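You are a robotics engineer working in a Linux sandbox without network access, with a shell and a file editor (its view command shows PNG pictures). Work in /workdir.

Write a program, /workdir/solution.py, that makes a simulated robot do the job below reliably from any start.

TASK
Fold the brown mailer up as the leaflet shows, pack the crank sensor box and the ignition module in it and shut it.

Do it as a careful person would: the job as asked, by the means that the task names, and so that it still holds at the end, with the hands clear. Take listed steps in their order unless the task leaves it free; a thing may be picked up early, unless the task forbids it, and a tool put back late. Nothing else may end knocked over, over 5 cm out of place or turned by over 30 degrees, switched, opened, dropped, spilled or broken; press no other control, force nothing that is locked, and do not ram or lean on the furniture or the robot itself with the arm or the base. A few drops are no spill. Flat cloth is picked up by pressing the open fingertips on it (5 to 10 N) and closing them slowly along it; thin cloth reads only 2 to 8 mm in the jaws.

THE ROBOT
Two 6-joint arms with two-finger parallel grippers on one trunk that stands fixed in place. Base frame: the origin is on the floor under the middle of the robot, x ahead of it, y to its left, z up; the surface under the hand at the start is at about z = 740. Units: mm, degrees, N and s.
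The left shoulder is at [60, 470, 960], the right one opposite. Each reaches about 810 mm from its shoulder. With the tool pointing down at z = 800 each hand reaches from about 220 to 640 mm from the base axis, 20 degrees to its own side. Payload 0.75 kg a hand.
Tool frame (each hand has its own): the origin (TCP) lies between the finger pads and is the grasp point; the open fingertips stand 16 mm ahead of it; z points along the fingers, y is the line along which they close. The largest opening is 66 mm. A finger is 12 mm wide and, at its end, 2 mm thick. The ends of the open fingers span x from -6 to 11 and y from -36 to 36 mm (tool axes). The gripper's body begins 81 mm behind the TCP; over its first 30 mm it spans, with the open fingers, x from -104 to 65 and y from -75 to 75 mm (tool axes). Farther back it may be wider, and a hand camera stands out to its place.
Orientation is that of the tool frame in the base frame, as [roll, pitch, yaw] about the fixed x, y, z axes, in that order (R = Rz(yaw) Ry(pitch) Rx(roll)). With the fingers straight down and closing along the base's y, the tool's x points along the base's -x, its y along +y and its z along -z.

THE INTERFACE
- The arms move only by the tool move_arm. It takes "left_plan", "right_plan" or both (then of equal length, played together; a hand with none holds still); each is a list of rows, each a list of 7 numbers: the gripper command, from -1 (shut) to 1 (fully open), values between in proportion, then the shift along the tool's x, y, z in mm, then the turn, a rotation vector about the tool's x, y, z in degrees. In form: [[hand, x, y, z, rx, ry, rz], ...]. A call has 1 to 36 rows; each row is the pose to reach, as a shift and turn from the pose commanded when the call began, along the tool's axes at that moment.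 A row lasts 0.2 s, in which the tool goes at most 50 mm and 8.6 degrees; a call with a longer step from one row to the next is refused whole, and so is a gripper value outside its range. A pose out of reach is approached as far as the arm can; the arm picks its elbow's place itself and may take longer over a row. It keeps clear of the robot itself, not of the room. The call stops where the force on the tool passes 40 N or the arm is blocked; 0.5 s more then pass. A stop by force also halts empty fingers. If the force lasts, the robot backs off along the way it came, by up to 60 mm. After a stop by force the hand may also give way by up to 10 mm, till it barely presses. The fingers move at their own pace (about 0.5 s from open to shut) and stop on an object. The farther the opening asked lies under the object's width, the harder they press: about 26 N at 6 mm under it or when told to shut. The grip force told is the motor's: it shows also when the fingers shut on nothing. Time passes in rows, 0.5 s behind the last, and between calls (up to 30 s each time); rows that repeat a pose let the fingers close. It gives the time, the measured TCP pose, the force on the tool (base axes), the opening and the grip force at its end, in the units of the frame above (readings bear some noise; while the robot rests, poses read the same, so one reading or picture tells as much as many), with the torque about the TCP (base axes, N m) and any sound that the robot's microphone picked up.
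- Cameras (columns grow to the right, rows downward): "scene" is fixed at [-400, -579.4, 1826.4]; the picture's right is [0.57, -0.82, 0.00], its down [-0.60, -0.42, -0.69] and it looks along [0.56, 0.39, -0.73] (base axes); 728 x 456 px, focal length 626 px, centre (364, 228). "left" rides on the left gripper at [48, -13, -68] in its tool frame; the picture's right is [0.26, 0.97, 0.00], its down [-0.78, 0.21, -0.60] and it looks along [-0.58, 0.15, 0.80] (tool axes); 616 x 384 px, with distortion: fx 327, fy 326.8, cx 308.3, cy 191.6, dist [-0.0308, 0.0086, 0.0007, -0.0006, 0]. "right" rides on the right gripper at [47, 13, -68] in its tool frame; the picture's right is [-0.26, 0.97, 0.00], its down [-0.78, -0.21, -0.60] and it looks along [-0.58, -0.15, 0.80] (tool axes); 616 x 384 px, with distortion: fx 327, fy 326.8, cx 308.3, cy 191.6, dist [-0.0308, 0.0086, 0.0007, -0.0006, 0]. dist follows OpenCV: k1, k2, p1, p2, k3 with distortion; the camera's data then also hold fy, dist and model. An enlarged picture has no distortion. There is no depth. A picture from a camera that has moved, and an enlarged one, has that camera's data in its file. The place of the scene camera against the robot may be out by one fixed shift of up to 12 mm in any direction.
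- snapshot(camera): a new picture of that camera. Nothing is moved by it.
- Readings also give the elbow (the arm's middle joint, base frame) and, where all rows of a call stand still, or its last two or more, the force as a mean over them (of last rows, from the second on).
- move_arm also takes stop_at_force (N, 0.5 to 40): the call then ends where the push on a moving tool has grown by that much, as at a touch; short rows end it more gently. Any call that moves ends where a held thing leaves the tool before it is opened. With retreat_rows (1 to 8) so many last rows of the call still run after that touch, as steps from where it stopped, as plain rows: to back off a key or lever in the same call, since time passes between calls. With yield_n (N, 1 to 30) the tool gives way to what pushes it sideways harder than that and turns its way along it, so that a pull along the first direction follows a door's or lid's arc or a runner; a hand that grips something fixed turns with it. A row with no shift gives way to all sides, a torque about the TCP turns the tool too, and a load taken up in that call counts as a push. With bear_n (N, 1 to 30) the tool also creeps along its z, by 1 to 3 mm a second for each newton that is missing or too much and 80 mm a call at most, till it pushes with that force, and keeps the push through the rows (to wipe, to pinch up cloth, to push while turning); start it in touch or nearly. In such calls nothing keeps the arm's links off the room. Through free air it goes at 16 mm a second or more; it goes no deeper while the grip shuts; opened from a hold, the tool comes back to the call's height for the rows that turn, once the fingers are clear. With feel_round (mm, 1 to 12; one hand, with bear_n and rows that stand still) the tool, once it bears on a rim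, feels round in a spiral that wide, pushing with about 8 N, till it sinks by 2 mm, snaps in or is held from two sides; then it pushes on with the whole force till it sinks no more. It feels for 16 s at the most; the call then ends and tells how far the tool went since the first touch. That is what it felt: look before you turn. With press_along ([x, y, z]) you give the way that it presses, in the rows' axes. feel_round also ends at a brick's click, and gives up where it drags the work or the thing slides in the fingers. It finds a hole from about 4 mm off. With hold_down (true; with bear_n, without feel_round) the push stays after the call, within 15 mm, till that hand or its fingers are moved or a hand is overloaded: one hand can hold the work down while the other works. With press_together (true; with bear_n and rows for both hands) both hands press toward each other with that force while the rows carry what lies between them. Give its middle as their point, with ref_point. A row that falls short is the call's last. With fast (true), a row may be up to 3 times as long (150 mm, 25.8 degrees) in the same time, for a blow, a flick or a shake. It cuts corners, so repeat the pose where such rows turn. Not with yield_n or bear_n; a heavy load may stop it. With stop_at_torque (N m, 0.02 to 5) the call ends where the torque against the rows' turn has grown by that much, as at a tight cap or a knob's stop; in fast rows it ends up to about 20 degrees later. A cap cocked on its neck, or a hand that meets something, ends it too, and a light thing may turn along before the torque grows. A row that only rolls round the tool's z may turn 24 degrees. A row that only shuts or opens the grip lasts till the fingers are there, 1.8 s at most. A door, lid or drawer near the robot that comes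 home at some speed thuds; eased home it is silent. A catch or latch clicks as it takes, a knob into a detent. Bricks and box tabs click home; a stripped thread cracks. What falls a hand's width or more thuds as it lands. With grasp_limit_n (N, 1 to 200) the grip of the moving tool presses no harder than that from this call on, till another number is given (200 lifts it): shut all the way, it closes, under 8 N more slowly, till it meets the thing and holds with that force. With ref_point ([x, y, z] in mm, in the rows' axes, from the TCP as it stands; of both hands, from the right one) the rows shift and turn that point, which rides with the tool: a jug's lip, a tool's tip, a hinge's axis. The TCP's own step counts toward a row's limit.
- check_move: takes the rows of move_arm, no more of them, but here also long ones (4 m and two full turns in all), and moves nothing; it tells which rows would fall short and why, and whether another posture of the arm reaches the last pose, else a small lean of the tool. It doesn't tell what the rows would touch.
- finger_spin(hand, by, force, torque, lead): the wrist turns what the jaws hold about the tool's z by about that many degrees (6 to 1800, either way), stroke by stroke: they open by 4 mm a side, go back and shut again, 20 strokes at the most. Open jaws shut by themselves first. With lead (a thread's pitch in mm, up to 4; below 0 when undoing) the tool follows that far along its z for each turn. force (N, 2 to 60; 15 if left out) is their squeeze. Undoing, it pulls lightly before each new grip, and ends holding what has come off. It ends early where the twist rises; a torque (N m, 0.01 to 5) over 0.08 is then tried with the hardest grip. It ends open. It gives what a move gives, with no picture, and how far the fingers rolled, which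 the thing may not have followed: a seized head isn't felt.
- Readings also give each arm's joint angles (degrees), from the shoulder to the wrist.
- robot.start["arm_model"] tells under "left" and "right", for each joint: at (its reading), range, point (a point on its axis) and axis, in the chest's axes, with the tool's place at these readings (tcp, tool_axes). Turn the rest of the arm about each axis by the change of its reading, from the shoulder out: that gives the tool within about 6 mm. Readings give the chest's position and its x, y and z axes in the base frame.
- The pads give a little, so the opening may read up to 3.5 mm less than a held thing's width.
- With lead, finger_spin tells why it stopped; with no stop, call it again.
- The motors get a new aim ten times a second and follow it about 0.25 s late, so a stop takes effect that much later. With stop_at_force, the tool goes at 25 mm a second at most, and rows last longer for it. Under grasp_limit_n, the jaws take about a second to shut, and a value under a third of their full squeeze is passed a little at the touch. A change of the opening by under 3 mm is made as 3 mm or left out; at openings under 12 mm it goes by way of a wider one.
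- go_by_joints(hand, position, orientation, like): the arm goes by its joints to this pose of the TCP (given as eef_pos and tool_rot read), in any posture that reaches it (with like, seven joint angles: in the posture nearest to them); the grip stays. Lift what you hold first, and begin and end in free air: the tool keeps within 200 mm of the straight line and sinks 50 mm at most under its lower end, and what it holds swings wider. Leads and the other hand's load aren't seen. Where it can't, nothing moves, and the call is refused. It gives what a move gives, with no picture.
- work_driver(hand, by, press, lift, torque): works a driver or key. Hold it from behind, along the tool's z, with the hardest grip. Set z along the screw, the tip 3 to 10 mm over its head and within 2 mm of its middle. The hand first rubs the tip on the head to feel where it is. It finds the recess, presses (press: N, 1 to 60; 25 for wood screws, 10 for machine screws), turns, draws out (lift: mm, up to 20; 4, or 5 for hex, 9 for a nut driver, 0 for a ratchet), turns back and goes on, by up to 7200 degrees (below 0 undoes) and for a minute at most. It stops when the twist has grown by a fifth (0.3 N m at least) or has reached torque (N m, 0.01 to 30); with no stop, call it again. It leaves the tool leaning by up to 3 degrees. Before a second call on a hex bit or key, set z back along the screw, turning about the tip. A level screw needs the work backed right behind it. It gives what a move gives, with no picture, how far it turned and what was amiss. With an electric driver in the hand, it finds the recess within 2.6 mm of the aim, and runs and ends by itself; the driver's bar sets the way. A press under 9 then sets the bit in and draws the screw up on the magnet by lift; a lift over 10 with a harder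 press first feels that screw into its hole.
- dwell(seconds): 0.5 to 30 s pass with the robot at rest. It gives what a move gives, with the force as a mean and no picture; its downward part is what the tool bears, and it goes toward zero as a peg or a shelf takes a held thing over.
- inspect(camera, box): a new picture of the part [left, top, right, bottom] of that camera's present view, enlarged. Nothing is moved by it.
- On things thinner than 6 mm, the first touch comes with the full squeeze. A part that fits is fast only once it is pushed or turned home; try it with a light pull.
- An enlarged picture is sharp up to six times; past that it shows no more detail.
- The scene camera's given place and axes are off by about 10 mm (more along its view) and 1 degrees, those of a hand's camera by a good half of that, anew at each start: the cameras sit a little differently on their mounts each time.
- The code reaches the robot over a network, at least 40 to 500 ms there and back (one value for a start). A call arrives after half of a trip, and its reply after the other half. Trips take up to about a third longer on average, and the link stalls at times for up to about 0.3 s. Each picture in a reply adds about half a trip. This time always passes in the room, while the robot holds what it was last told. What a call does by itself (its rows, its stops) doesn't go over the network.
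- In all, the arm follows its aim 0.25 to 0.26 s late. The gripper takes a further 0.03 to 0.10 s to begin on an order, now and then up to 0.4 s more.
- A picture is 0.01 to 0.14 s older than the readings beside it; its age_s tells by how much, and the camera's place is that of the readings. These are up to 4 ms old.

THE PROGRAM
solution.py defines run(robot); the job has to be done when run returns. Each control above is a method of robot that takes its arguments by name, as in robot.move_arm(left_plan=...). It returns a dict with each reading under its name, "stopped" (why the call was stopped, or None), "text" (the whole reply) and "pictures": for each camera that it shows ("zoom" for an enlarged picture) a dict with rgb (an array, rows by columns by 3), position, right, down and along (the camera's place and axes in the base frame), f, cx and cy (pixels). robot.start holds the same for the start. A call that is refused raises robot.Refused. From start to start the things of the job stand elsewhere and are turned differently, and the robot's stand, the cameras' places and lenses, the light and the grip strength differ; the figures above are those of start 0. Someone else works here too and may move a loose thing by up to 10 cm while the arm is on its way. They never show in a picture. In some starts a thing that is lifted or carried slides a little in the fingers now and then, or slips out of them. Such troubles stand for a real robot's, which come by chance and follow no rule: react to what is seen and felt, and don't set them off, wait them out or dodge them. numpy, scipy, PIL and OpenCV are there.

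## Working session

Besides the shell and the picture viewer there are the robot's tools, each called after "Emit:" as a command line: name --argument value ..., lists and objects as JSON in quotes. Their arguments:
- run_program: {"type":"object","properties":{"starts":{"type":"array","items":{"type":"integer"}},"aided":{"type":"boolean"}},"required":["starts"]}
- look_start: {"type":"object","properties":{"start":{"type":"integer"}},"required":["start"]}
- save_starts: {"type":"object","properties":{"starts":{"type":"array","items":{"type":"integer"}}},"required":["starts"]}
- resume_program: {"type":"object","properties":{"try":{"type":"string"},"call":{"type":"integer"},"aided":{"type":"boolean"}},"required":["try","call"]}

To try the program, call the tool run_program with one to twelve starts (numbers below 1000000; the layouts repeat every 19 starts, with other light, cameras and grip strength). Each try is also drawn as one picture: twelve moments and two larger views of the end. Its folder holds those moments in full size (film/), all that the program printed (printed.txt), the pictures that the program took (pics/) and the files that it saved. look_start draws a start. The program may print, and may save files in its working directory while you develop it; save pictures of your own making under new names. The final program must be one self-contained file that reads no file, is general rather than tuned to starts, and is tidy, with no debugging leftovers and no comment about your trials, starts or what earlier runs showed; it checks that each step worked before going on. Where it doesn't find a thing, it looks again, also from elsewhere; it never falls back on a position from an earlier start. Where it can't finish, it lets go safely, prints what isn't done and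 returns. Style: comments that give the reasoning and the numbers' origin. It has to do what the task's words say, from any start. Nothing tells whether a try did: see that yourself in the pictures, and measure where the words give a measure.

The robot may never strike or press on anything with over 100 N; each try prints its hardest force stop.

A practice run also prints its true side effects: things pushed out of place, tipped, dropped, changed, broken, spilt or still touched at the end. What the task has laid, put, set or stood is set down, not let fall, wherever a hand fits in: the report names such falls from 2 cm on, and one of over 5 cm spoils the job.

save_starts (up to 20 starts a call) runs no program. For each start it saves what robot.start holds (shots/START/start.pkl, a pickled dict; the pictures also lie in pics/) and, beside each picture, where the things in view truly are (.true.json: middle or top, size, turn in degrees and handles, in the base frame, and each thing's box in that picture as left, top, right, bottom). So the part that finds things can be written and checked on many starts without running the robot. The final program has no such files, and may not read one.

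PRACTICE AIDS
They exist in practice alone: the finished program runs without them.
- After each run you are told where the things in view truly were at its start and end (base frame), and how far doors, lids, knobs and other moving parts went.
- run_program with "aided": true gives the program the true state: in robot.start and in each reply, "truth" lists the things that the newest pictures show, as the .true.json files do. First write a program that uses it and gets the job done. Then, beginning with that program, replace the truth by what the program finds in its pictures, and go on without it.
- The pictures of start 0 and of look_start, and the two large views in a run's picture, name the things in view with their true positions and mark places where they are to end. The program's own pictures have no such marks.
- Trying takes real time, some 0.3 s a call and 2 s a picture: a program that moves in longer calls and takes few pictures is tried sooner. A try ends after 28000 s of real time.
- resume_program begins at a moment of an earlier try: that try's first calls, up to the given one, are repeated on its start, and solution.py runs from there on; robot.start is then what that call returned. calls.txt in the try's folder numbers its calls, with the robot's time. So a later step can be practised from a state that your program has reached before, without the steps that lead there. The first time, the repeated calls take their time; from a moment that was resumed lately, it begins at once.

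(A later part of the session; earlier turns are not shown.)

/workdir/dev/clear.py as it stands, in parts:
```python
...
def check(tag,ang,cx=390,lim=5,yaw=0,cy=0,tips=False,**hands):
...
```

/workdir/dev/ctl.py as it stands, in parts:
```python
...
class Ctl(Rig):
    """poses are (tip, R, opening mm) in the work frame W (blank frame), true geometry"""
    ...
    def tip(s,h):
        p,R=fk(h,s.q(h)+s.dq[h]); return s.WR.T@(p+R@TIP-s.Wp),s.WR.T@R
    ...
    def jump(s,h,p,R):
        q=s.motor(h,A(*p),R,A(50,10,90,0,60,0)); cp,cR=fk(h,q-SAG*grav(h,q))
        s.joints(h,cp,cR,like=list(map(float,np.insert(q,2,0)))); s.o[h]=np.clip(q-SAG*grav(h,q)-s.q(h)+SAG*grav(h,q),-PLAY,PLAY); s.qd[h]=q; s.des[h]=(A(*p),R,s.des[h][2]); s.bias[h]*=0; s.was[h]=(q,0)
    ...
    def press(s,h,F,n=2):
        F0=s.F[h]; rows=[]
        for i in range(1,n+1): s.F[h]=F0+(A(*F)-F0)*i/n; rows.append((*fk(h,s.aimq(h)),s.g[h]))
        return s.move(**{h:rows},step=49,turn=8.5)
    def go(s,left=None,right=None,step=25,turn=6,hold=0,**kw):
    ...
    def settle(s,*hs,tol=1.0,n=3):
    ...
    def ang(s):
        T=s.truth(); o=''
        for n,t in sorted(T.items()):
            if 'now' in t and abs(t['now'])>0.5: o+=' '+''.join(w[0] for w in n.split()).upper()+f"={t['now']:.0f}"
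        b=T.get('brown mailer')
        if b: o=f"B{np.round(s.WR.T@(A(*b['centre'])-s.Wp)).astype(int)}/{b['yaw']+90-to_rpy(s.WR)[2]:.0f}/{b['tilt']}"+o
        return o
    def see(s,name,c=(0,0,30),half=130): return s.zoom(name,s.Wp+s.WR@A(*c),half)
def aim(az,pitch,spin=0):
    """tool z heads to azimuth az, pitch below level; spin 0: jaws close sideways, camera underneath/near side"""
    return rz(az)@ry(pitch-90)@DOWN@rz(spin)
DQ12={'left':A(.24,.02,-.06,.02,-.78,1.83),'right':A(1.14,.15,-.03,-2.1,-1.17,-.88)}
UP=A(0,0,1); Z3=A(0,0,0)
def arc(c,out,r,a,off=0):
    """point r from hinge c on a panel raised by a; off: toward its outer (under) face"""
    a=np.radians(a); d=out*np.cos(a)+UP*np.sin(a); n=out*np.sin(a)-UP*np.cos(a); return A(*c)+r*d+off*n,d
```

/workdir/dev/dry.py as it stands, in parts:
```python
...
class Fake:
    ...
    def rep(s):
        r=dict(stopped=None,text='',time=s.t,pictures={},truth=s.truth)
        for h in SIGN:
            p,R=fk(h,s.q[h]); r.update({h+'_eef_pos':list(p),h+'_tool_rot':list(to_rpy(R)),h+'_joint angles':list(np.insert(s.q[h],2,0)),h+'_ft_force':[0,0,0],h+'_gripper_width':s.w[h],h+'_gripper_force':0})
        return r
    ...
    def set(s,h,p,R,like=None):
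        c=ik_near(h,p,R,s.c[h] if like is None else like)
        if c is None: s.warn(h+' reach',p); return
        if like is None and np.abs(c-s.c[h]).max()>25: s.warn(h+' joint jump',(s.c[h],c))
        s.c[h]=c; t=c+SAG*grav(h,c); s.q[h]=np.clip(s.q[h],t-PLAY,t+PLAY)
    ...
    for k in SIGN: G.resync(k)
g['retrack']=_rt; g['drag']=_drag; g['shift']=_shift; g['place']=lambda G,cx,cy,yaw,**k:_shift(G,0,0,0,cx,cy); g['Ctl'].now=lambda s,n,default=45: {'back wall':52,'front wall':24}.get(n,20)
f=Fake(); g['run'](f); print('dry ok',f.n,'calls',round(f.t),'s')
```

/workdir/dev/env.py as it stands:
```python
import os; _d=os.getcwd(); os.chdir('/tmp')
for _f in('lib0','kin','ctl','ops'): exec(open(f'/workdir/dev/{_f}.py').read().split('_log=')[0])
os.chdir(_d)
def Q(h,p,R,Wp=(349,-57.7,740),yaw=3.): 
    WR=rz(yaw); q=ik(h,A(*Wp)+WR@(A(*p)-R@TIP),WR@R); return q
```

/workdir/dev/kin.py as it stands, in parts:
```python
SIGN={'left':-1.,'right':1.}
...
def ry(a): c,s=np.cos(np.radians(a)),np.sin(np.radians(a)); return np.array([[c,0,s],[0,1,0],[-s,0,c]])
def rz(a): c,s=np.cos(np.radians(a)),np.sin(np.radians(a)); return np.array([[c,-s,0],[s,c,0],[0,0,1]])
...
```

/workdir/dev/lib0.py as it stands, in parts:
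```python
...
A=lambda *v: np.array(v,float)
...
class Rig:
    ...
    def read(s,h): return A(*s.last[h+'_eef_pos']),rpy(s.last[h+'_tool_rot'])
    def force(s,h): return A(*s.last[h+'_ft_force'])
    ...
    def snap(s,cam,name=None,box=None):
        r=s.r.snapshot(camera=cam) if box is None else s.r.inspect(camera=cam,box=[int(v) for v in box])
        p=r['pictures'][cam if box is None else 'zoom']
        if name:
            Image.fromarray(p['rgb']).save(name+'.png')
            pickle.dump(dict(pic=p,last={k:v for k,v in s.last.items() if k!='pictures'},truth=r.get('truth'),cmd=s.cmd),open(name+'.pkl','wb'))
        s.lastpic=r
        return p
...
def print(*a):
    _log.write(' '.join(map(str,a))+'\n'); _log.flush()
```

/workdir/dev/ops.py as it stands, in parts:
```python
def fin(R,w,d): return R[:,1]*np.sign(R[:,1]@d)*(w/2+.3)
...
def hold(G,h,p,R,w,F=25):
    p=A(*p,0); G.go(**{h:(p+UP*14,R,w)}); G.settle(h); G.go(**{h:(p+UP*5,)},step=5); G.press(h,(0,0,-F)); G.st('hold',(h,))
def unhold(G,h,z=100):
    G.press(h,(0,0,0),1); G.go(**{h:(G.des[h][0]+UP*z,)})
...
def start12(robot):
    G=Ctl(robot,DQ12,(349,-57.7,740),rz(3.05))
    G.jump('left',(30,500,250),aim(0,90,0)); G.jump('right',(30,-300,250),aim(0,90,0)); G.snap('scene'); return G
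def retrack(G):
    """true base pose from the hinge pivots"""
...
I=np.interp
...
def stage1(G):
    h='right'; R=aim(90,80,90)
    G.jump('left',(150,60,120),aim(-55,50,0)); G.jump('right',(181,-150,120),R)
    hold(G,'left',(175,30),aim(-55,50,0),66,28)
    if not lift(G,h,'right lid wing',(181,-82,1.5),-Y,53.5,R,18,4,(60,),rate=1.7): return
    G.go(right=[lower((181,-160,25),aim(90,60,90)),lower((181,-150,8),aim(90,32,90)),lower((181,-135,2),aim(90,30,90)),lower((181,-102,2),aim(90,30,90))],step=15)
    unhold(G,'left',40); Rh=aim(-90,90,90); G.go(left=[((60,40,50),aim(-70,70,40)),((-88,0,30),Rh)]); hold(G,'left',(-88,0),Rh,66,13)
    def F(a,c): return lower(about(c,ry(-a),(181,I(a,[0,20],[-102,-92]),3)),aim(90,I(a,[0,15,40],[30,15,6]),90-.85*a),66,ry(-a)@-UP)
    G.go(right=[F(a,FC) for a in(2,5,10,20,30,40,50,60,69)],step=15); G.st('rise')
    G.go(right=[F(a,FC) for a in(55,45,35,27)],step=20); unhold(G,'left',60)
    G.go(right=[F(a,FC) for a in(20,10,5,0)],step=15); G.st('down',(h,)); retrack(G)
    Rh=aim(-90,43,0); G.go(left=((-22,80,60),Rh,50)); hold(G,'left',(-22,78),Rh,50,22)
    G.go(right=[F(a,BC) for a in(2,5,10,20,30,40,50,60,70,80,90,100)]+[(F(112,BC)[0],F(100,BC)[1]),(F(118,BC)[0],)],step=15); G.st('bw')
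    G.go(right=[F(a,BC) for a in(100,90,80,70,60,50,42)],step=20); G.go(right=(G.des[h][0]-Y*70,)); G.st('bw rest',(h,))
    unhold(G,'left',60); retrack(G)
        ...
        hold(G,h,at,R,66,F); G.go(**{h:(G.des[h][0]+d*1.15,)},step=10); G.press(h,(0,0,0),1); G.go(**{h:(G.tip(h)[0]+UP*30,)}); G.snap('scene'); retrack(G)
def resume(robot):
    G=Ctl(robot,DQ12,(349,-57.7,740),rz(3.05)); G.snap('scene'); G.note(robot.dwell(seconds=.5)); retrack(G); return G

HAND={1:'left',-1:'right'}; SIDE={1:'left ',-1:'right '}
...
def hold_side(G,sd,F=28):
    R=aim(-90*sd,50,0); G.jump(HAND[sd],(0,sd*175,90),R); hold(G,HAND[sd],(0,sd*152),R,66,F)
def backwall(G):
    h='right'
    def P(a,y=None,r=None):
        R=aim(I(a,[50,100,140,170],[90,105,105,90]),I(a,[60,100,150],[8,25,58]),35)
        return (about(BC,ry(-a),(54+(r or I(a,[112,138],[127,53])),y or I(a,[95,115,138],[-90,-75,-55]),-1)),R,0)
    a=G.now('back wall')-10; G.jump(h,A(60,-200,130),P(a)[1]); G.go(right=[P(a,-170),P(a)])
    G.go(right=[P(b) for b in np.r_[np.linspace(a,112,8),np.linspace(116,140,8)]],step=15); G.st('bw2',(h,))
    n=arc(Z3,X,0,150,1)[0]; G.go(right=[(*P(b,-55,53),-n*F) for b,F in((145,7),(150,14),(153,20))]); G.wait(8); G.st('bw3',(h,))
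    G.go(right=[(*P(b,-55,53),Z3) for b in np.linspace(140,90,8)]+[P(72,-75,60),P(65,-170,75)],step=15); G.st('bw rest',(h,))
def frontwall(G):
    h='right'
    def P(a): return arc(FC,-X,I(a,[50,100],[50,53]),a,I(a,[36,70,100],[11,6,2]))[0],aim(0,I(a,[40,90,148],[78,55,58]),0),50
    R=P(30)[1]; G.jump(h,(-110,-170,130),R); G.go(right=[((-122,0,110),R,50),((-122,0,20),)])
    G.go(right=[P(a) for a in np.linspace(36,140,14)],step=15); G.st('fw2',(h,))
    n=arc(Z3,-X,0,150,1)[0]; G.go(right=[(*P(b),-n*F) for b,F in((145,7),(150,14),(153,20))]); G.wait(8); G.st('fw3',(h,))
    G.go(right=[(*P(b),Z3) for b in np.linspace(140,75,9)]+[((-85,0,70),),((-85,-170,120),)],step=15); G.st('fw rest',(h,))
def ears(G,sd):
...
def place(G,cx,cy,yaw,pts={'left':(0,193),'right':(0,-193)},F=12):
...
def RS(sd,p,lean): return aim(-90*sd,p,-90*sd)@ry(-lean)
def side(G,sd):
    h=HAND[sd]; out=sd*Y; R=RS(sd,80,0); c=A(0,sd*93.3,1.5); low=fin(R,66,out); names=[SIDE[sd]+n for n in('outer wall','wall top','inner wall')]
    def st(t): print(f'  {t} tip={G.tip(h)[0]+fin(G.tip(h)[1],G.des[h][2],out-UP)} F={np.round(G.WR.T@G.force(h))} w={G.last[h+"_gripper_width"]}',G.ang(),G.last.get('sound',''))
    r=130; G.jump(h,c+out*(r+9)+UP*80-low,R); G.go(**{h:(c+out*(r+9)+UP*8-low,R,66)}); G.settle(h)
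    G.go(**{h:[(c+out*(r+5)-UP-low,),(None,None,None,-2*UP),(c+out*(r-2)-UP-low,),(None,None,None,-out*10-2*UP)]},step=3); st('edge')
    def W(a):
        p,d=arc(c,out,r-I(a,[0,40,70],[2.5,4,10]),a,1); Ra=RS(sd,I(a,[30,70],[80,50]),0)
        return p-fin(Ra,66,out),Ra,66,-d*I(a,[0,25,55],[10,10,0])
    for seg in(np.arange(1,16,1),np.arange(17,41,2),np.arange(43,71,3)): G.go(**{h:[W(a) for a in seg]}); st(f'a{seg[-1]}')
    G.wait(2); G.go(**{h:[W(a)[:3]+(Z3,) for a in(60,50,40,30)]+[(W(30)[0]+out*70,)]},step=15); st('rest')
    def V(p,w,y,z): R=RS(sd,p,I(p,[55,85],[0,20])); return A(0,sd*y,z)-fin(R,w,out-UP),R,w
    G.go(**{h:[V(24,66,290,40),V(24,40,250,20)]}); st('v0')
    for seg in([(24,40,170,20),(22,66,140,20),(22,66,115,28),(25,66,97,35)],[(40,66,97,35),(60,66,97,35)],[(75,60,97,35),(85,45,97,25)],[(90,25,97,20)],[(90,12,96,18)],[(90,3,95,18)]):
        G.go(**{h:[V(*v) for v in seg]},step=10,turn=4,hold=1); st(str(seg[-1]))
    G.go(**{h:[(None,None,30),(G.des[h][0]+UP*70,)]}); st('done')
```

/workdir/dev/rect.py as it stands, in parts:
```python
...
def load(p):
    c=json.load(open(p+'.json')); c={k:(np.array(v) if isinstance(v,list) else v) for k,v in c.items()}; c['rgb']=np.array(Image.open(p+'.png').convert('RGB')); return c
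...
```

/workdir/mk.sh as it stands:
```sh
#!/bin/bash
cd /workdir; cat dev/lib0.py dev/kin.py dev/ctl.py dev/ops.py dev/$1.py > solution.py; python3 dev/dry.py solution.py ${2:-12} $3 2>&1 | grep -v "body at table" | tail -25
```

Emit:
run_program --starts '[12]' --aided true

```text
start 12: the program ran to its end; ended at 239 s after 118 calls; force stops 1, the hardest at 44 N; side effects: pk box right side is still touched; pk box right roll is still touched; pk box right inner is still touched; pk box left side is still touched; pk box right front ear is still touched; picture: runs/030_start12/film.png
truly, at the start (base frame, mm): brown mailer middle [349.0, -58.0, 741.0], turned -87.0 degrees; crank sensor box middle [336.0, -364.0, 749.0], turned 153.0 degrees; brown mailer inside top [353.0, -57.0, 743.0], turned -87.0 degrees; ignition module middle [399.0, 300.0, 748.0], turned -128.0 degrees; brown mailer left wall top middle [340.0, 102.0, 742.0], turned to -0.0 degrees (shut 90.0, open 0.0); brown mailer left outer wall middle [342.0, 67.0, 742.0], turned to -0.0 degrees (shut 90.0, open 0.0); brown mailer left inner wall middle [338.0, 136.0, 742.0], turned to -0.0 degrees (shut 90.0, open 0.0); brown mailer left front ear middle [259.0, 51.0, 742.0], turned to -0.0 degrees (shut 90.0, open 0.0); brown mailer left back ear middle [427.0, 60.0, 741.0], turned to 0.0 degrees (shut 90.0, open 0.0); brown mailer front wall middle [264.0, -62.0, 741.0], turned to 0.0 degrees (shut 90.0, open 0.0); brown mailer back wall middle [434.0, -53.0, 741.0], turned to -0.0 degrees (shut 90.0, open 0.0); brown mailer left lid wing middle [513.0, 57.0, 741.0], turned to 0.0 degrees (shut 90.0, open 0.0); brown mailer right inner wall middle [359.0, -252.0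, 741.0], turned to -0.0 degrees (shut 90.0, open 0.0); brown mailer right wall top middle [358.0, -217.0, 741.0], turned to -0.0 degrees (shut 90.0, open 0.0); brown mailer right outer wall middle [356.0, -183.0, 741.0], turned to -0.0 degrees (shut 90.0, open 0.0); brown mailer right front ear middle [271.0, -176.0, 741.0], turned to -0.0 degrees (shut 90.0, open 0.0)
truly, at the end (base frame, mm): brown mailer middle [393.0, 6.0, 762.0], turned -88.0 degrees; brown mailer inside top [397.0, 6.0, 763.0], turned -88.0 degrees; ignition module middle [399.0, 300.0, 748.0], turned -128.0 degrees; brown mailer right wall top middle [397.0, -116.0, 834.0], turned to 20.3 degrees (shut 90.0, open 0.0); brown mailer left wall top middle [388.0, 165.0, 742.0], turned to 2.5 degrees (shut 90.0, open 0.0); brown mailer right outer wall middle [396.0, -101.0, 803.0], turned to 54.3 degrees (shut 90.0, open 0.0); brown mailer left outer wall middle [389.0, 130.0, 745.0], turned to 2.8 degrees (shut 90.0, open 0.0); brown mailer right inner wall middle [397.0, -119.0, 868.0], turned to 2.7 degrees (shut 90.0, open 0.0); brown mailer right front ear middle [357.0, -84.0, 810.0], turned to 77.0 degrees (shut 90.0, open 0.0); brown mailer left inner wall middle [387.0, 199.0, 742.0], turned to 2.2 degrees (shut 90.0, open 0.0); brown mailer right back ear middle [430.0, -79.0, 807.0], turned to 85.9 degrees (shut 90.0, open 0.0); brown mailer left back ear middle [451.0, 124.0, 775.0], turned to -9.1 degrees (shut 90.0, open 0.0); brown mailer left front ear middle [323.0, 120.0, 773.0], turned to -12.2 degrees (shut 90.0, open 0.0); brown mailer right lid wing middle [458.0, -79.0, 891.0], turned to 18.0 degrees (shut 90.0, open 0.0); brown mailer left lid wing middle [459.0, 129.0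, 860.0], turned to -1.1 degrees (shut 90.0, open 0.0); brown mailer front wall middle [331.0, 8.0, 792.0], turned to 75.8 degrees (shut 90.0, open 0.0)
truly, parts that move: brown mailer left wall top turns from 90 (shut) to 0 (open) degrees: -0 at the start, -0.1 to 11.7 on the way, 2.5 at the end; brown mailer left outer wall turns from 90 (shut) to 0 (open) degrees: -0 at the start, -2.7 to 8.7 on the way, 2.8 at the end; brown mailer left inner wall turns from 90 (shut) to 0 (open) degrees: -0 at the start, -0 to 2.2 on the way, 2.2 at the end; brown mailer left front ear turns from 90 (shut) to 0 (open) degrees: -0 at the start, -27.8 to 0.3 on the way, -12.2 at the end; brown mailer left back ear turns from 90 (shut) to 0 (open) degrees: 0 at the start, -23.4 to 0.4 on the way, -9.1 at the end; brown mailer front wall turns from 90 (shut) to 0 (open) degrees: 0 at the start, 0 to 148.4 on the way, 75.8 at the end; brown mailer back wall turns from 90 (shut) to 0 (open) degrees: -0 at the start, -0 to 146.5 on the way, 86.1 at the end; brown mailer left lid wing turns from 90 (shut) to 0 (open) degrees: 0 at the start, -8.1 to 0.1 on the way, -1.1 at the end
```

```bash
cd /workdir; cd $(ls -d runs/* | tail -1); cut -c1-200 log.txt | tail -n +11 | grep -v "^hold\|^bw2\|^fw2"
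```

```text
place [57.3 55.9  0. ] 1.6
    {'left': array([6.7, 4.7, 0. ]), 'right': array([0.9, 6. , 0. ])} B[47
    {'left': array([2. , 2.3, 0. ]), 'right': array([-1.6,  3.3,  0. ])} B[50
    {'left': array([0.7, 1.2, 0. ]), 'right': array([-2.2,  2.3, -0. ])} B[51
    {'left': array([-0.8,  0.3,  0. ]), 'right': array([-2.3,  1.2,  0. ])} B[52
  retrack [52.5 48.1  0. ] 2.6
place [5.2 7.7 0. ] -1.0
    {'left': array([7.9, 6.7, 0. ]), 'right': array([0.7, 7.1, 0. ])} B[0
    {'left': array([ 2.7,  3.4, -0. ]), 'right': array([-3.3,  3.3,  0. ])} B[5
    {'left': array([ 2.2,  3. , -0. ]), 'right': array([-3.2,  2.9,  0. ])} B[5
    {'left': array([0.4, 2.1, 0. ]), 'right': array([-3. ,  2.3,  0. ])} B[6
  retrack [6.  3.9 0. ] -0.9
place [-0.8  3.7  0. ] -0.1
bw3       t=134 | R [  9.1 -62.   27. ] e=[ 1.2 -7.  -0.8] F=[ 8. -0. 10.] w=0 B[-11  -2   2]/-4/0 BW=146 LBE=-23 LLW=-1 L=1 RBE=-23 RLW=18
bw rest   t=138 | R [  87.4 -171.    67.3] e=[-0.6 -1.  -1.1] F=[ 4.  1. -4.] w=0 B[-11  -2   2]/-4/0 BW=86 LBE=-8 LLW=-1 RBE=-8 RLW=18
  retrack [-11.1  -2.1   0. ] -3.7
fw3       t=157 | R [-12.6   6.7  27.2] e=[-4.9  6.7 -0.1] F=[-7.  2. 11.] w=49 B[3 0 1]/1/0 BW=85 FW=148 LBE=-8 LFE=-28 LLW=-1 L=1 RBE=-8 RFE=-28
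fw rest   t=162 | R [ -84.9 -169.3  121. ] e=[0.1 0.7 1. ] F=[ 0.  3. -1.] w=50 B[3 0 2]/1/0 FW=88 LBE=-8 LFE=-12 LLW=-1 RFE=-12 RLW=18
  retrack [3.2 0.7 0. ] 0.9
ear90     t=171 | R [-39.8 -94.7  24. ] e=[ 1.5 -2.4  0. ] F=[-2. -3.  2.] w=42 B[1 1 2]/1/0 FW=90 LBE=-8 LFE=-12 RBE=-8 RFE=86 RLW=18 ROW=-2 RWT=1
ear       t=176 | R [-46.8 -61.8  22.9] e=[ 1.5 -2.6 -1.1] F=[-2. -2.  2.] w=18 B[2 1 2]/1/0 BW=85 FW=86 LBE=-8 LFE=-12 LLW=-1 RBE=-8 RFE=153 RWT=1
ear rest  t=178 | R [ -42.3 -167.7   23.2] e=[-0.   0.5 -0.8] F=[ 1.  0. -2.] w=42 B[2 1 2]/1/0 LBE=-8 LFE=-12 LLW=-1 RBE=-8 RFE=87 RLW=18 RWT=1
ear90     t=188 | R [ 40.5 -94.5  22.5] e=[-0.8 -2.2 -1.5] F=[-2. -3. -0.] w=42 B[2 1 2]/1/0 BW=89 LBE=-8 LFE=-12 RBE=86 RFE=87 RLW=18 RWT=1
ear       t=193 | R [ 50.3 -62.   23.9] e=[ 2.1 -2.8 -0.1] F=[-2. -3.  2.] w=18 B[2 1 2]/1/0 BW=86 LBE=-8 LFE=-12 RBE=152 RFE=87 RLW=18 RWT=1
ear rest  t=195 | R [  42.2 -167.    21.5] e=[-0.1  1.2 -2.5] F=[ 3.  1. -2.] w=42 B[1 1 2]/1/0 LBE=-8 LFE=-12 LLW=-1 RBE=86 RFE=87 RLW=18 RWT=1
  retrack [0.8 0.3 0. ] 0.3
  edge tip=[   0.2 -222.2    0.8] F=[ -2. -11.   0.] w=66.0 B[0 0 2]/0/0 LBE=-8 LFE=-12 LLW=-1 RBE=86 RFE=87 RLW=18 RWT=1 
  a15 tip=[   0.5 -215.1   30.7] F=[-0. -8. -0.] w=66.0 B[0 0 2]/0/0 LBE=-8 LFE=-12 LLW=-1 RBE=86 RFE=87 RIW=15 RLW=18 RWT=15 
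  a39 tip=[  -3.2 -188.9   76.1] F=[ 3. -1. -2.] w=66.0 B[0 0 5]/0/2 LBE=-8 LFE=-12 LLW=-1 LOW=2 RBE=86 RFE=87 RIW=12 RLW=18 ROW=17 RWT=25 
  a70 tip=[   1.7 -137.4  112.5] F=[ 1. -0.  2.] w=66.0 B[ 0  7 47]/0/20 LBE=-9 LFE=-12 LLW=-1 LOW=8 LWT=12 RBE=86 RFE=87 RIW=2 RLW=18 ROW=12 RWT=12 
  rest tip=[   0.6 -272.7   62.5] F=[ 3.  1. -1.] w=65.8 B[0 0 2]/0/0 LBE=-9 LFE=-12 LLW=-1 LOW=-1 LWT=1 RBE=86 RFE=87 RIW=1 RLW=18 ROW=3 RWT=10 
  v0 tip=[  -1.3 -249.8   18.2] F=[-2. -0.  3.] w=39.8 B[0 0 2]/0/0 FW=84 LBE=-9 LFE=-12 LLW=-1 RBE=86 RFE=87 RIW=1 ROW=3 RWT=10 
   STOP stopped in row 10 (left hand): the force on the tool passed its limit at 44 N (the readings are from after the stop); the commanded pose is now the measured one
  (25, 66, 97, 35) tip=[  26.5 -216.5    9.6] F=[1. 0. 0.] w=53.0 B[13  6  2]/4/0 LBE=-9 LFE=-12 LLW=-1 RBE=86 RFE=87 RIW=-1 RLW=18 ROW=2 RWT=7 
  (60, 66, 97, 35) tip=[  -0.7 -105.2   31.6] F=[-1. -5.  1.] w=65.6 B[13 22  2]/3/0 FW=84 LBE=-9 LFE=-12 RBE=86 RFE=87 RIW=1 RLW=18 ROW=47 RWT=10 
  (85, 45, 97, 25) tip=[   3.  -100.2   31.3] F=[-1. -6.  8.] w=43.8 B[ 7 39  2]/-1/0 LBE=-9 LFE=-12 LLW=-1 RBE=86 RFE=79 RIW=10 RLW=18 ROW=43 RWT=27 
  (90, 25, 97, 20) tip=[  2.8 -89.1  36.6] F=[ 0.  0. 16.] w=37.2 B[ 7 39  2]/-1/1 LBE=-9 LFE=-12 LLW=-1 LOW=-1 LWT=1 RBE=86 RFE=79 RIW=2 RLW=18 ROW=48 RWT=33 
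  (90, 12, 96, 18) tip=[  2.5 -83.3  37.3] F=[ 4.  8. 11.] w=36.6 B[ 7 38  3]/-1/1 LBE=-9 LFE=-12 LLW=-1 LOW=-1 LWT=1 RBE=86 RFE=78 RIW=1 RLW=18 ROW=48 RWT=32 
  (90, 3, 95, 18) tip=[  1.8 -80.1  38.1] F=[ 3. 10. 11.] w=35.2 B[ 6 37  3]/-1/1 LBE=-9 LFE=-12 LLW=-1 LOW=-3 LWT=2 RBE=86 RFE=78 RIW=1 RLW=18 ROW=50 RWT=32 
   STOP stopped in row 4 (right hand): the held thing left the tool; the commanded pose is now the measured one
  done tip=[  -4.1 -110.    77. ] F=[-1.  0. -2.] w=29.2 B[-3 11 21]/1/8 LBE=-9 LFE=-12 LIW=2 LLW=-1 LOW=3 LWT=2 RBE=86 RFE=77 RIW=3 RLW=18 ROW=54 RWT=20 
```

```bash
cd /workdir
python3 - <<'E'
s=open('dev/ops.py').read()
a=s.index('def resume('); b=s.index("HAND={1")
s=s[:a]+'''class Count:
    def __init__(s,r): s.r=r; s.n=0; s.start=r.start; s.Refused=r.Refused
    def __getattr__(s,k):
        def f(**kw): s.n+=1; return getattr(s.r,k)(**kw)
        return f
KEEP='cmd g o bias des qd was F Wp WR'.split()
def _mark(G,name): pickle.dump(({k:getattr(G,k) for k in KEEP},G.r.n),open(f'state_{name}.pkl','wb')); print('MARK',name,G.r.n)
Ctl.mark=_mark
def resume(robot,run,name):
    G=Ctl(Count(robot),DQ12,(349,-57.7,740),rz(3.05)); S,G.r.n=pickle.load(open(f'/workdir/runs/{run}/state_{name}.pkl','rb')); G.__dict__.update(S)
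    if hasattr(robot,'seen'):
        for h in SIGN: robot.set(h,*G.cmd[h],G.qd[h])
        G.last=robot.rep()
    G.snap('scene'); G.wait(.5); return G
'''+s[b:]
s=s.replace("G=Ctl(robot,DQ12,(349,-57.7,740),rz(3.05))\n    G.jump('left',(30,500","G=Ctl(Count(robot),DQ12,(349,-57.7,740),rz(3.05))\n    G.jump('left',(30,500")
s=s.replace("n=arc(Z3,X,0,150,1)[0]; G.go","n=arc(Z3,X,0,163,1)[0]; G.go")
a=s.index('def side(')
s=s[:a]+'''def stat(G,h,d,t): print(f'  {t} tip={G.tip(h)[0]+fin(G.tip(h)[1],G.last[h+"_gripper_width"],d)} F={np.round(G.WR.T@G.force(h))} w={G.last[h+"_gripper_width"]}',G.ang(),[v for k,v in G.last.items() if 'sound' in k or 'hear' in k] or '')
def side_lift(G,sd):
    h=HAND[sd]; out=sd*Y; R=RS(sd,80,0); c=A(0,sd*93.3,1.5); low=fin(R,66,out); st=lambda t: stat(G,h,out-UP,t)
    r=130; G.jump(h,c+out*(r+9)+UP*80-low,R); G.go(**{h:(c+out*(r+9)+UP*8-low,R,66)}); G.settle(h)
    G.go(**{h:[(c+out*(r+5)-UP-low,),(None,None,None,-2*UP),(c+out*(r-2)-UP-low,),(None,None,None,-out*10-2*UP)]},step=3); st('edge')
    def W(a):
        p,d=arc(c,out,r-I(a,[0,30,60,90],[2.5,4,14,30]),a,1); Ra=RS(sd,I(a,[20,60,90],[80,55,40]),0)
        return p-fin(Ra,66,out),Ra,66,-d*I(a,[0,10,25,50],[10,10,5,0])
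    for seg in(np.arange(1,16,1),np.arange(17,41,2),np.arange(43,71,3),np.arange(73,98,4)): G.go(**{h:[W(a) for a in seg]}); st(f'a{seg[-1]}')
    G.wait(3); G.go(**{h:[W(a)[:3]+(Z3,) for a in(85,70,55,42)]+[(W(42)[0]+out*80,)]},step=15); st('rest')
def side_roll(G,sd):
    h=HAND[sd]; out=sd*Y; st=lambda t: stat(G,h,out-UP,t)
    def V(p,w,y,z): R=RS(sd,p,I(p,[55,85],[0,20])); return A(0,sd*y,z)-fin(R,w,out-UP),R,w
    G.go(**{h:[V(24,66,260,40),V(24,40,230,20)]}); st('v0')
    for seg in([(24,40,160,20),(22,66,135,20),(22,66,115,28),(25,66,97,35)],[(40,66,97,35),(60,66,97,35)],[(75,60,97,35),(85,45,97,25)],[(90,25,97,20)],[(90,12,96,18)],[(90,3,95,18)]):
        r=G.go(**{h:[V(*v) for v in seg]},step=10,turn=4,hold=1); st(str(seg[-1]))
        if r['stopped']: return
    print(G.last['text'][-300:])
    G.go(**{h:(None,None,30)},hold=2); G.go(**{h:(G.des[h][0]+UP*70,)}); st('done')
def hold_floor(G,sd):
    h=HAND[sd]; R=aim(-90*sd,48,0); G.go(**{h:[((-8,sd*150,90),R,30),((-8,sd*85,30),)]}); hold(G,h,(-8,sd*55),R,30,25)
'''
open('dev/ops.py','w').write(s)
E
cat > dev/e19.py <<'E'
def run(robot):
    G=start12(robot); stage1(G); place(G,410,0,3); G.mark('placed')
    hold_side(G,1); backwall(G); retrack(G); frontwall(G); retrack(G); G.mark('walls'); ears(G,-1); retrack(G); G.mark('ears')
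    unhold(G,'left',40); hold_floor(G,1); side_lift(G,-1); retrack(G); G.mark('liftR'); side_roll(G,-1); G.mark('rollR'); G.see('end',(0,0,80),200)
E
./mk.sh e19
cat > /tmp/c1.py <<'E'
exec(open('/workdir/dev/clear.py').read())
st=dict(back=87,front=87,wingR=20,fearR=88,bearR=88,fearL=-12,bearL=-9)
R=aim(-90,48,0)
for p in((-8,150,90),(-8,115,58),(-8,85,30),(-8,55,14),(-8,55,3)): check(str(p),st,cx=402,lim=8,left=(p,R,30))
for p,w,y1,z1,H1,H in((60,66,97,35,90,93),(75,60,97,35,90,112),(85,45,97,25,90,140),(90,10,95,18,90,180)):
    Rr=RS(-1,p,I(p,[55,85],[0,20])); t=(A(0,-y1,z1)-fin(Rr,w,-Y-UP),Rr,w)
    check(f'{p},{w}',{**st,'outerR':H1,'topR':H/2,'innerR':H/2},cx=402,lim=1,right=t,left=((-8,55,3),R,30))
E
python3 /tmp/c1.py
```

```text
dry ok 86 calls 210 s
(-8, 150, 90) 
(-8, 115, 58) 
(-8, 85, 30)  l.rail/wingL -1
(-8, 55, 14)  l.rail/wingL -1 l.fin-/front 8 l.fin-/fearL 8
(-8, 55, 3)  l.rail/wingL -1 l.fin-/front 6 l.fin-/fearL 6
60,66  l.rail/wingL -1
75,60  l.rail/wingL -1
85,45  l.rail/wingL -1
90,10  l.rail/wingL -1
```

```bash
cd /workdir; cat > /tmp/c1.py <<'E'
exec(open('/workdir/dev/clear.py').read())
st=dict(back=87,front=87,wingR=20,fearR=88,bearR=88,fearL=-12,bearL=-9)
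for pt,y in((38,55),(40,60),(42,62),(42,66)):
  R=aim(-90,pt,0)
  for p in((-4,170,40),(-4,100,14),(-4,y,14),(-4,y,3)): check(f'{pt} {p}',st,cx=402,lim=10,left=(p,R,24))
E
python3 /tmp/c1.py
```

```text
38 (-4, 170, 40) 
38 (-4, 100, 14) 
38 (-4, 55, 14)  l.rail/wingL -1
38 (-4, 55, 3)  l.rail/fearL 5 l.rail/bearL 5 l.rail/wingL 6 cam/table 8 l.cam/outerL 5 l.cam/topL 5 l.cam/innerL 7 fin+/table 10 l.fin+/base 7 fin-/table 10 l.fin-/base 7
40 (-4, 170, 40) 
40 (-4, 100, 14) 
40 (-4, 60, 14)  l.rail/wingL -1
40 (-4, 60, 3)  l.rail/fearL 9 l.rail/bearL 9 l.rail/wingL 6 cam/table 11 l.cam/outerL 8 l.cam/topL 8 l.cam/innerL 9 fin+/table 11 l.fin+/base 8 l.fin+/outerL 9 fin-/table 11 l.fin-/base 8 l.fin-/outerL 9
42 (-4, 170, 40) 
42 (-4, 100, 14) 
42 (-4, 62, 14)  l.rail/wingL -1
42 (-4, 62, 3)  l.rail/wingL 4 fin+/table 12 l.fin+/base 9 l.fin+/outerL 10 fin-/table 12 l.fin-/base 9 l.fin-/outerL 10
42 (-4, 170, 40) 
42 (-4, 100, 14) 
42 (-4, 66, 14)  l.rail/wingL -0
42 (-4, 66, 3)  l.rail/wingL 7 fin+/table 12 l.fin+/base 9 l.fin+/outerL 9 fin-/table 12 l.fin-/base 9 l.fin-/outerL 9
```

```bash
cd /workdir; cat > /tmp/c1.py <<'E'
exec(open('/workdir/dev/clear.py').read())
for sd,N,M in((-1,'R','L'),(1,'L','R')):
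  st={'back':88,'front':88,'wingR':20,'fear'+N:88,'bear'+N:88}
  if sd==1: st.update(fearR=90,bearR=90,outerR=90,topR=90,innerR=90)
  Rh=ry(-17)@aim(90*sd,77,180); ph=A(-3,-sd*34,3); o=HAND[-sd]; print(Q(o,ph,Rh,(402,0,740),0))
  for z in(120,60,20): check(f'in{z}',st,cx=402,lim=8,**{o:(ph+ry(-17)@UP*z,Rh,0)})
  for p,w,y1,z1,H1,H in((40,66,90,100,90,10),(60,66,97,35,90,93),(75,60,97,35,90,112),(85,45,97,25,90,140),(90,10,95,18,90,180)):
    Rr=RS(sd,p,I(p,[55,85],[0,20]) if z1<90 else 0); t=(A(0,sd*y1,z1)-fin(Rr,w,sd*Y-UP),Rr,w)
    check(f'{p},{w}',{**st,'outer'+N:H1,'top'+N:H/2,'inner'+N:H/2},cx=402,lim=1,**{HAND[sd]:t,o:(ph,Rh,0)})
  check('hold',st,cx=402,lim=12,**{o:(ph,Rh,0)})
E
python3 /tmp/c1.py
```

```text
[ 54.1  42.7  88.2 -11.8  29.  151.5]
in120 
in60 
in20  l.fin+/front 6
40,66 
60,66 
75,60  HANDS fin+ 21
85,45  HANDS rail 15
90,10  HANDS rail 8
hold  l.fin+/front 5
[ 54.1  42.7  88.2 -11.8  29.  151.5]
in120 
in60 
in20  r.fin-/front 6
40,66 
60,66 
75,60  HANDS fin- 21
85,45  HANDS rail 15
90,10  HANDS rail 8
hold  r.fin+/fearR 12 r.fin+/topR 8 r.fin+/innerR 6 r.fin-/front 5 r.fin-/fearR 10 r.fin-/topR 8 r.fin-/innerR 6
```

```bash
cd /workdir; cat > /tmp/c1.py <<'E'
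exec(open('/workdir/dev/clear.py').read())
for sd,N,M in((-1,'R','L'),(1,'L','R')):
  st={'back':90,'front':88,'wingR':20,'fear'+N:88,'bear'+N:88}
  if sd==1: st.update(fearR=90,bearR=90,outerR=90,topR=90,innerR=90)
  Rh=aim(0,80,180); ph=A(-8,-sd*34,3); o=HAND[-sd]; print(Q(o,ph,Rh,(402,0,740),0))
  for z in(90,40,0): check(f'in{z}',st,cx=402,lim=14,**{o:(ph-Rh[:,2]*z,Rh,20)})
  Rr=RS(sd,40,0); check('end',{**st,'outer'+N:90,'top'+N:10},cx=402,lim=5,**{HAND[sd]:(A(0,sd*84,100)-fin(Rr,66,sd*Y),Rr,66),o:(ph,Rh,20)})
check('top',st,cx=402,lim=14,right=((-14,-90,66),aim(90,55,0),40))
E
python3 /tmp/c1.py
python3 - <<'E'
s=open('/workdir/dev/ops.py').read()
a=s.index('def hold_floor(')
s=s[:a]+'''def hold_floor(G,sd):
    h=HAND[sd]; R=aim(0,80,180); p=A(-8,sd*34,3); G.jump(h,(-60,sd*190,130),R); G.go(**{h:[((-40,sd*34,110),R,20),(p-R[:,2]*60,)]}); hold(G,h,p[:2],R,20,22)
def leave_floor(G,sd):
    h=HAND[sd]; G.press(h,(0,0,0),1); G.go(**{h:[((-40,sd*34,110),),((-60,sd*190,130),)]})
'''
open('/workdir/dev/ops.py','w').write(s)
E
cat > dev/e19.py <<'E'
def run(robot):
    G=start12(robot); stage1(G); place(G,410,0,3); G.mark('placed')
    hold_side(G,1); backwall(G); retrack(G); frontwall(G); retrack(G); G.mark('walls'); ears(G,-1); retrack(G); G.mark('ears')
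    unhold(G,'left',60); hold_floor(G,1); side_lift(G,-1); leave_floor(G,1); hold_side(G,1); retrack(G); G.mark('liftR'); side_roll(G,-1); G.mark('rollR'); G.see('end',(0,0,80),200)
E
./mk.sh e19
```

```text
[  56.1   49.7   71.   -10.2   54.1 -118.3]
in90 
in40 
in0  l.cam/lid 13 l.fin+/front 5 l.fin-/front 5
end  HANDS tip+ 27
[  56.1   49.7   71.   -10.2   54.1 -118.3]
in90 
in40 
in0  r.cam/lid 13 r.fin+/front 5 r.fin-/front 5
end  HANDS tip- 27
top  r.rail/wingR 9 r.fin-/wingR 2
dry ok 93 calls 223 s
```

```bash
cd /workdir; sed -i 's/p=A(-8,sd\*34,3)/p=A(-4,sd*34,3)/; s/((-40,sd\*34,110)/((-28,sd*34,110)/g' dev/ops.py; ./mk.sh e19
```

```text
dry ok 93 calls 223 s
```

Emit:
run_program --starts '[12]' --aided true

```text
start 12: the program crashed; ended at 111 s after 67 calls; force stops 0; side effects: pk box left roll is still touched; picture: runs/031_start12/film.png
truly, at the start (base frame, mm): brown mailer middle [349.0, -58.0, 741.0], turned -87.0 degrees; crank sensor box middle [336.0, -364.0, 749.0], turned 153.0 degrees; brown mailer inside top [353.0, -57.0, 743.0], turned -87.0 degrees; ignition module middle [399.0, 300.0, 748.0], turned -128.0 degrees; brown mailer left wall top middle [340.0, 102.0, 742.0], turned to -0.0 degrees (shut 90.0, open 0.0); brown mailer left outer wall middle [342.0, 67.0, 742.0], turned to -0.0 degrees (shut 90.0, open 0.0); brown mailer left inner wall middle [338.0, 136.0, 742.0], turned to -0.0 degrees (shut 90.0, open 0.0); brown mailer left front ear middle [259.0, 51.0, 742.0], turned to -0.0 degrees (shut 90.0, open 0.0); brown mailer left back ear middle [427.0, 60.0, 741.0], turned to 0.0 degrees (shut 90.0, open 0.0); brown mailer front wall middle [264.0, -62.0, 741.0], turned to 0.0 degrees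 (shut 90.0, open 0.0); brown mailer back wall middle [434.0, -53.0, 741.0], turned to -0.0 degrees (shut 90.0, open 0.0); brown mailer left lid wing middle [513.0, 57.0, 741.0], turned to 0.0 degrees (shut 90.0, open 0.0); brown mailer right inner wall middle [359.0, -252.0, 741.0], turned to -0.0 degrees (shut 90.0, open 0.0); brown mailer right wall top middle [358.0, -217.0, 741.0], turned to -0.0 degrees (shut 90.0, open 0.0); brown mailer right outer wall middle [356.0, -183.0, 741.0], turned to -0.0 degrees (shut 90.0, open 0.0); brown mailer right front ear middle [271.0, -176.0, 741.0], turned to -0.0 degrees (shut 90.0, open 0.0)
truly, at the end (base frame, mm): brown mailer middle [411.0, -2.0, 742.0], turned -87.0 degrees; brown mailer inside top [415.0, -2.0, 743.0], turned -87.0 degrees; ignition module middle [399.0, 300.0, 748.0], turned -128.0 degrees; brown mailer left wall top middle [403.0, 158.0, 741.0], turned to 0.3 degrees (shut 90.0, open 0.0); brown mailer left inner wall middle [402.0, 192.0, 742.0], turned to 0.1 degrees (shut 90.0, open 0.0); brown mailer left outer wall middle [405.0, 123.0, 741.0], turned to -0.0 degrees (shut 90.0, open 0.0); brown mailer left back ear middle [481.0, 115.0, 763.0], turned to 0.1 degrees (shut 90.0, open 0.0); brown mailer left front ear middle [325.0, 108.0, 755.0], turned to 0.0 degrees (shut 90.0, open 0.0); brown mailer right lid wing middle [549.0, -100.0, 827.0], turned to 16.8 degrees (shut 90.0, open 0.0); brown mailer right inner wall middle [421.0, -196.0, 742.0], turned to 0.1 degrees (shut 90.0, open 0.0); brown mailer right back ear middle [492.0, -112.0, 762.0], turned to 0.0 degrees (shut 90.0, open 0.0); brown mailer left lid wing middle [543.0, 110.0, 822.0], turned to -1.1 degrees (shut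 90.0, open 0.0); brown mailer right wall top middle [419.0, -162.0, 742.0], turned to -0.1 degrees (shut 90.0, open 0.0); brown mailer right outer wall middle [417.0, -127.0, 742.0], turned to 0.0 degrees (shut 90.0, open 0.0); brown mailer back wall middle [488.0, 2.0, 764.0], turned to 44.2 degrees (shut 90.0, open 0.0); brown mailer front wall middle [329.0, -6.0, 755.0], turned to 25.6 degrees (shut 90.0, open 0.0)
truly, parts that move: brown mailer left wall top turns from 90 (shut) to 0 (open) degrees: -0 at the start, -0.1 to 0.3 on the way, 0.3 at the end; brown mailer left outer wall turns from 90 (shut) to 0 (open) degrees: -0 at the start, -0 to 0.8 on the way, -0 at the end; brown mailer left inner wall turns from 90 (shut) to 0 (open) degrees: -0 at the start, -0 to 0.1 on the way, 0.1 at the end; brown mailer left front ear turns from 90 (shut) to 0 (open) degrees: -0 at the start, -0 to -0 on the way, 0 at the end; brown mailer left back ear turns from 90 (shut) to 0 (open) degrees: 0 at the start, 0 to 0.1 on the way, 0.1 at the end; brown mailer front wall turns from 90 (shut) to 0 (open) degrees: 0 at the start, 0 to 61.9 on the way, 25.6 at the end; brown mailer back wall turns from 90 (shut) to 0 (open) degrees: -0 at the start, -0 to 110.7 on the way, 44.2 at the end; brown mailer left lid wing turns from 90 (shut) to 0 (open) degrees: 0 at the start, -10 to 0.1 on the way, -1.1 at the end
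Traceback (most recent call last):
  File "solution.py", line 386, in run
    hold_side(G,1); backwall(G); retrack(G); frontwall(G); retrack(G); G.mark('walls'); ears(G,-1); retrack(G); G.mark('ears')
                    ~~~~~~~~^^^
  File "solution.py", line 324, in backwall
    a=G.now('back wall')-10; G.jump(h,A(60,-200,130),P(a)[1]); G.go(right=[P(a,-170),P(a)])
                                                               ~~~~^^^^^^^^^^^^^^^^^^^^^^^^
  File "solution.py", line 176, in go
    f=j/k; s.F[h]=FF[h][0]*(1-f)+FF[h][1]*f; q=s.motor(h,a[0]+f*(b[0]-a[0]),a[1]@rotv(w*f),s.qd[h])
                                               ~~~~~~~^^^^^^^^^^^^^^^^^^^^^^^^^^^^^^^^^^^^^^^^^^^^^
  File "solution.py", line 149, in motor
    if q is None or np.any(q<QLO) or np.any(q>QHI): raise ValueError(f'out of reach {h} {p} {q}')
                                                    ^^^^^^^^^^^^^^^^^^^^^^^^^^^^^^^^^^^^^^^^^^^^^
ValueError: out of reach right [159.5 -90.   72.3] [ 18.2  70.2  52.1  91.2  72.9 -86.4]
```

```bash
cd /workdir; cd $(ls -d runs/* | tail -1); grep "MARK\|^bw3" log.txt | cut -c1-150; sed -n '/MARK ears/,$p' log.txt | sed 's/ LBE=-[0-9]*//; s/ LFE=-[0-9]*//; s/ LLW=-1//; s/ RLW=1[0-9]//' | cut -c1-200
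```

```text
MARK placed 61
```

```bash
cd /workdir; python3 - <<'E'
s=open('/workdir/dev/ops.py').read()
s=s.replace("G.go(left=((-22,80,60),Rh,50)); hold(G,'left',(-22,78),Rh,50,22)","G.go(left=((-32,80,60),Rh,30)); hold(G,'left',(-32,76),Rh,30,22)")
s=s.replace("+[(F(112,BC)[0],F(100,BC)[1]),(F(118,BC)[0],)],step=15); G.st('bw')","+[(F(114,BC)[0],F(100,BC)[1])],step=15); G.wait(5); G.st('bw')")
s=s.replace("for a in(100,90,80,70,60,50,42)]","for a in(100,90,80,70,60,50)]")
s=s.replace("I(a,[60,100,150],[8,25,58]),35)","I(a,[50,100,150],[12,25,58]),35)").replace("I(a,[112,138],[127,53])","I(a,[112,138],[118,53])")
open('/workdir/dev/ops.py','w').write(s)
s=open('/workdir/dev/dry.py').read()
s=s.replace("'back wall':52","'back wall':48")
open('/workdir/dev/dry.py','w').write(s)
E
./mk.sh e19
```

```text
dry ok 94 calls 227 s
```

Emit:
run_program --starts '[12]' --aided true

```text
start 12: the program ran to its end; ended at 269 s after 134 calls; force stops 0; side effects: pk box left side is still touched; pk box left roll is still touched; picture: runs/032_start12/film.png
truly, at the start (base frame, mm): brown mailer middle [349.0, -58.0, 741.0], turned -87.0 degrees; crank sensor box middle [336.0, -364.0, 749.0], turned 153.0 degrees; brown mailer inside top [353.0, -57.0, 743.0], turned -87.0 degrees; ignition module middle [399.0, 300.0, 748.0], turned -128.0 degrees; brown mailer left wall top middle [340.0, 102.0, 742.0], turned to -0.0 degrees (shut 90.0, open 0.0); brown mailer left outer wall middle [342.0, 67.0, 742.0], turned to -0.0 degrees (shut 90.0, open 0.0); brown mailer left inner wall middle [338.0, 136.0, 742.0], turned to -0.0 degrees (shut 90.0, open 0.0); brown mailer left front ear middle [259.0, 51.0, 742.0], turned to -0.0 degrees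 (shut 90.0, open 0.0); brown mailer left back ear middle [427.0, 60.0, 741.0], turned to 0.0 degrees (shut 90.0, open 0.0); brown mailer front wall middle [264.0, -62.0, 741.0], turned to 0.0 degrees (shut 90.0, open 0.0); brown mailer back wall middle [434.0, -53.0, 741.0], turned to -0.0 degrees (shut 90.0, open 0.0); brown mailer left lid wing middle [513.0, 57.0, 741.0], turned to 0.0 degrees (shut 90.0, open 0.0); brown mailer right inner wall middle [359.0, -252.0, 741.0], turned to -0.0 degrees (shut 90.0, open 0.0); brown mailer right wall top middle [358.0, -217.0, 741.0], turned to -0.0 degrees (shut 90.0, open 0.0); brown mailer right outer wall middle [356.0, -183.0, 741.0], turned to -0.0 degrees (shut 90.0, open 0.0); brown mailer right front ear middle [271.0, -176.0, 741.0], turned to -0.0 degrees (shut 90.0, open 0.0)
truly, at the end (base frame, mm): brown mailer middle [402.0, -2.0, 742.0], turned -90.0 degrees; brown mailer inside top [406.0, -2.0, 743.0], turned -90.0 degrees; ignition module middle [399.0, 300.0, 748.0], turned -128.0 degrees; brown mailer left wall top middle [403.0, 158.0, 741.0], turned to 0.4 degrees (shut 90.0, open 0.0); brown mailer left inner wall middle [403.0, 192.0, 742.0], turned to 0.1 degrees (shut 90.0, open 0.0); brown mailer left outer wall middle [403.0, 123.0, 741.0], turned to -0.1 degrees (shut 90.0, open 0.0); brown mailer right lid wing middle [469.0, -107.0, 857.0], turned to 16.9 degrees (shut 90.0, open 0.0); brown mailer right front ear middle [361.0, -91.0, 778.0], turned to 91.2 degrees (shut 90.0, open 0.0); brown mailer right back ear middle [437.0, -95.0, 775.0], turned to 83.8 degrees (shut 90.0, open 0.0); brown mailer left back ear middle [463.0, 111.0, 771.0], turned to -3.7 degrees (shut 90.0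, open 0.0); brown mailer left front ear middle [335.0, 111.0, 769.0], turned to -11.7 degrees (shut 90.0, open 0.0); brown mailer right outer wall middle [402.0, -127.0, 742.0], turned to 0.5 degrees (shut 90.0, open 0.0); brown mailer right wall top middle [401.0, -162.0, 742.0], turned to 0.0 degrees (shut 90.0, open 0.0); brown mailer lid middle [476.0, -2.0, 855.0], turned to -0.3 degrees (shut 90.0, open 0.0); brown mailer left lid wing middle [476.0, 103.0, 855.0], turned to 0.1 degrees (shut 90.0, open 0.0); brown mailer back wall middle [461.0, -2.0, 773.0], turned to 80.3 degrees (shut 90.0, open 0.0)
truly, parts that move: brown mailer left wall top turns from 90 (shut) to 0 (open) degrees: -0 at the start, -0.1 to 0.4 on the way, 0.4 at the end; brown mailer left outer wall turns from 90 (shut) to 0 (open) degrees: -0 at the start, -0.1 to 0.8 on the way, -0.1 at the end; brown mailer left inner wall turns from 90 (shut) to 0 (open) degrees: -0 at the start, -0 to 0.1 on the way, 0.1 at the end; brown mailer left front ear turns from 90 (shut) to 0 (open) degrees: -0 at the start, -27.9 to 0.2 on the way, -11.7 at the end; brown mailer left back ear turns from 90 (shut) to 0 (open) degrees: 0 at the start, -16.6 to 0.1 on the way, -3.7 at the end; brown mailer front wall turns from 90 (shut) to 0 (open) degrees: 0 at the start, 0 to 148.6 on the way, 70.5 at the end; brown mailer back wall turns from 90 (shut) to 0 (open) degrees: -0 at the start, -0 to 143.7 on the way, 80.3 at the end; brown mailer left lid wing turns from 90 (shut) to 0 (open) degrees: 0 at the start, 0 to 0.1 on the way, 0.1 at the end
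```

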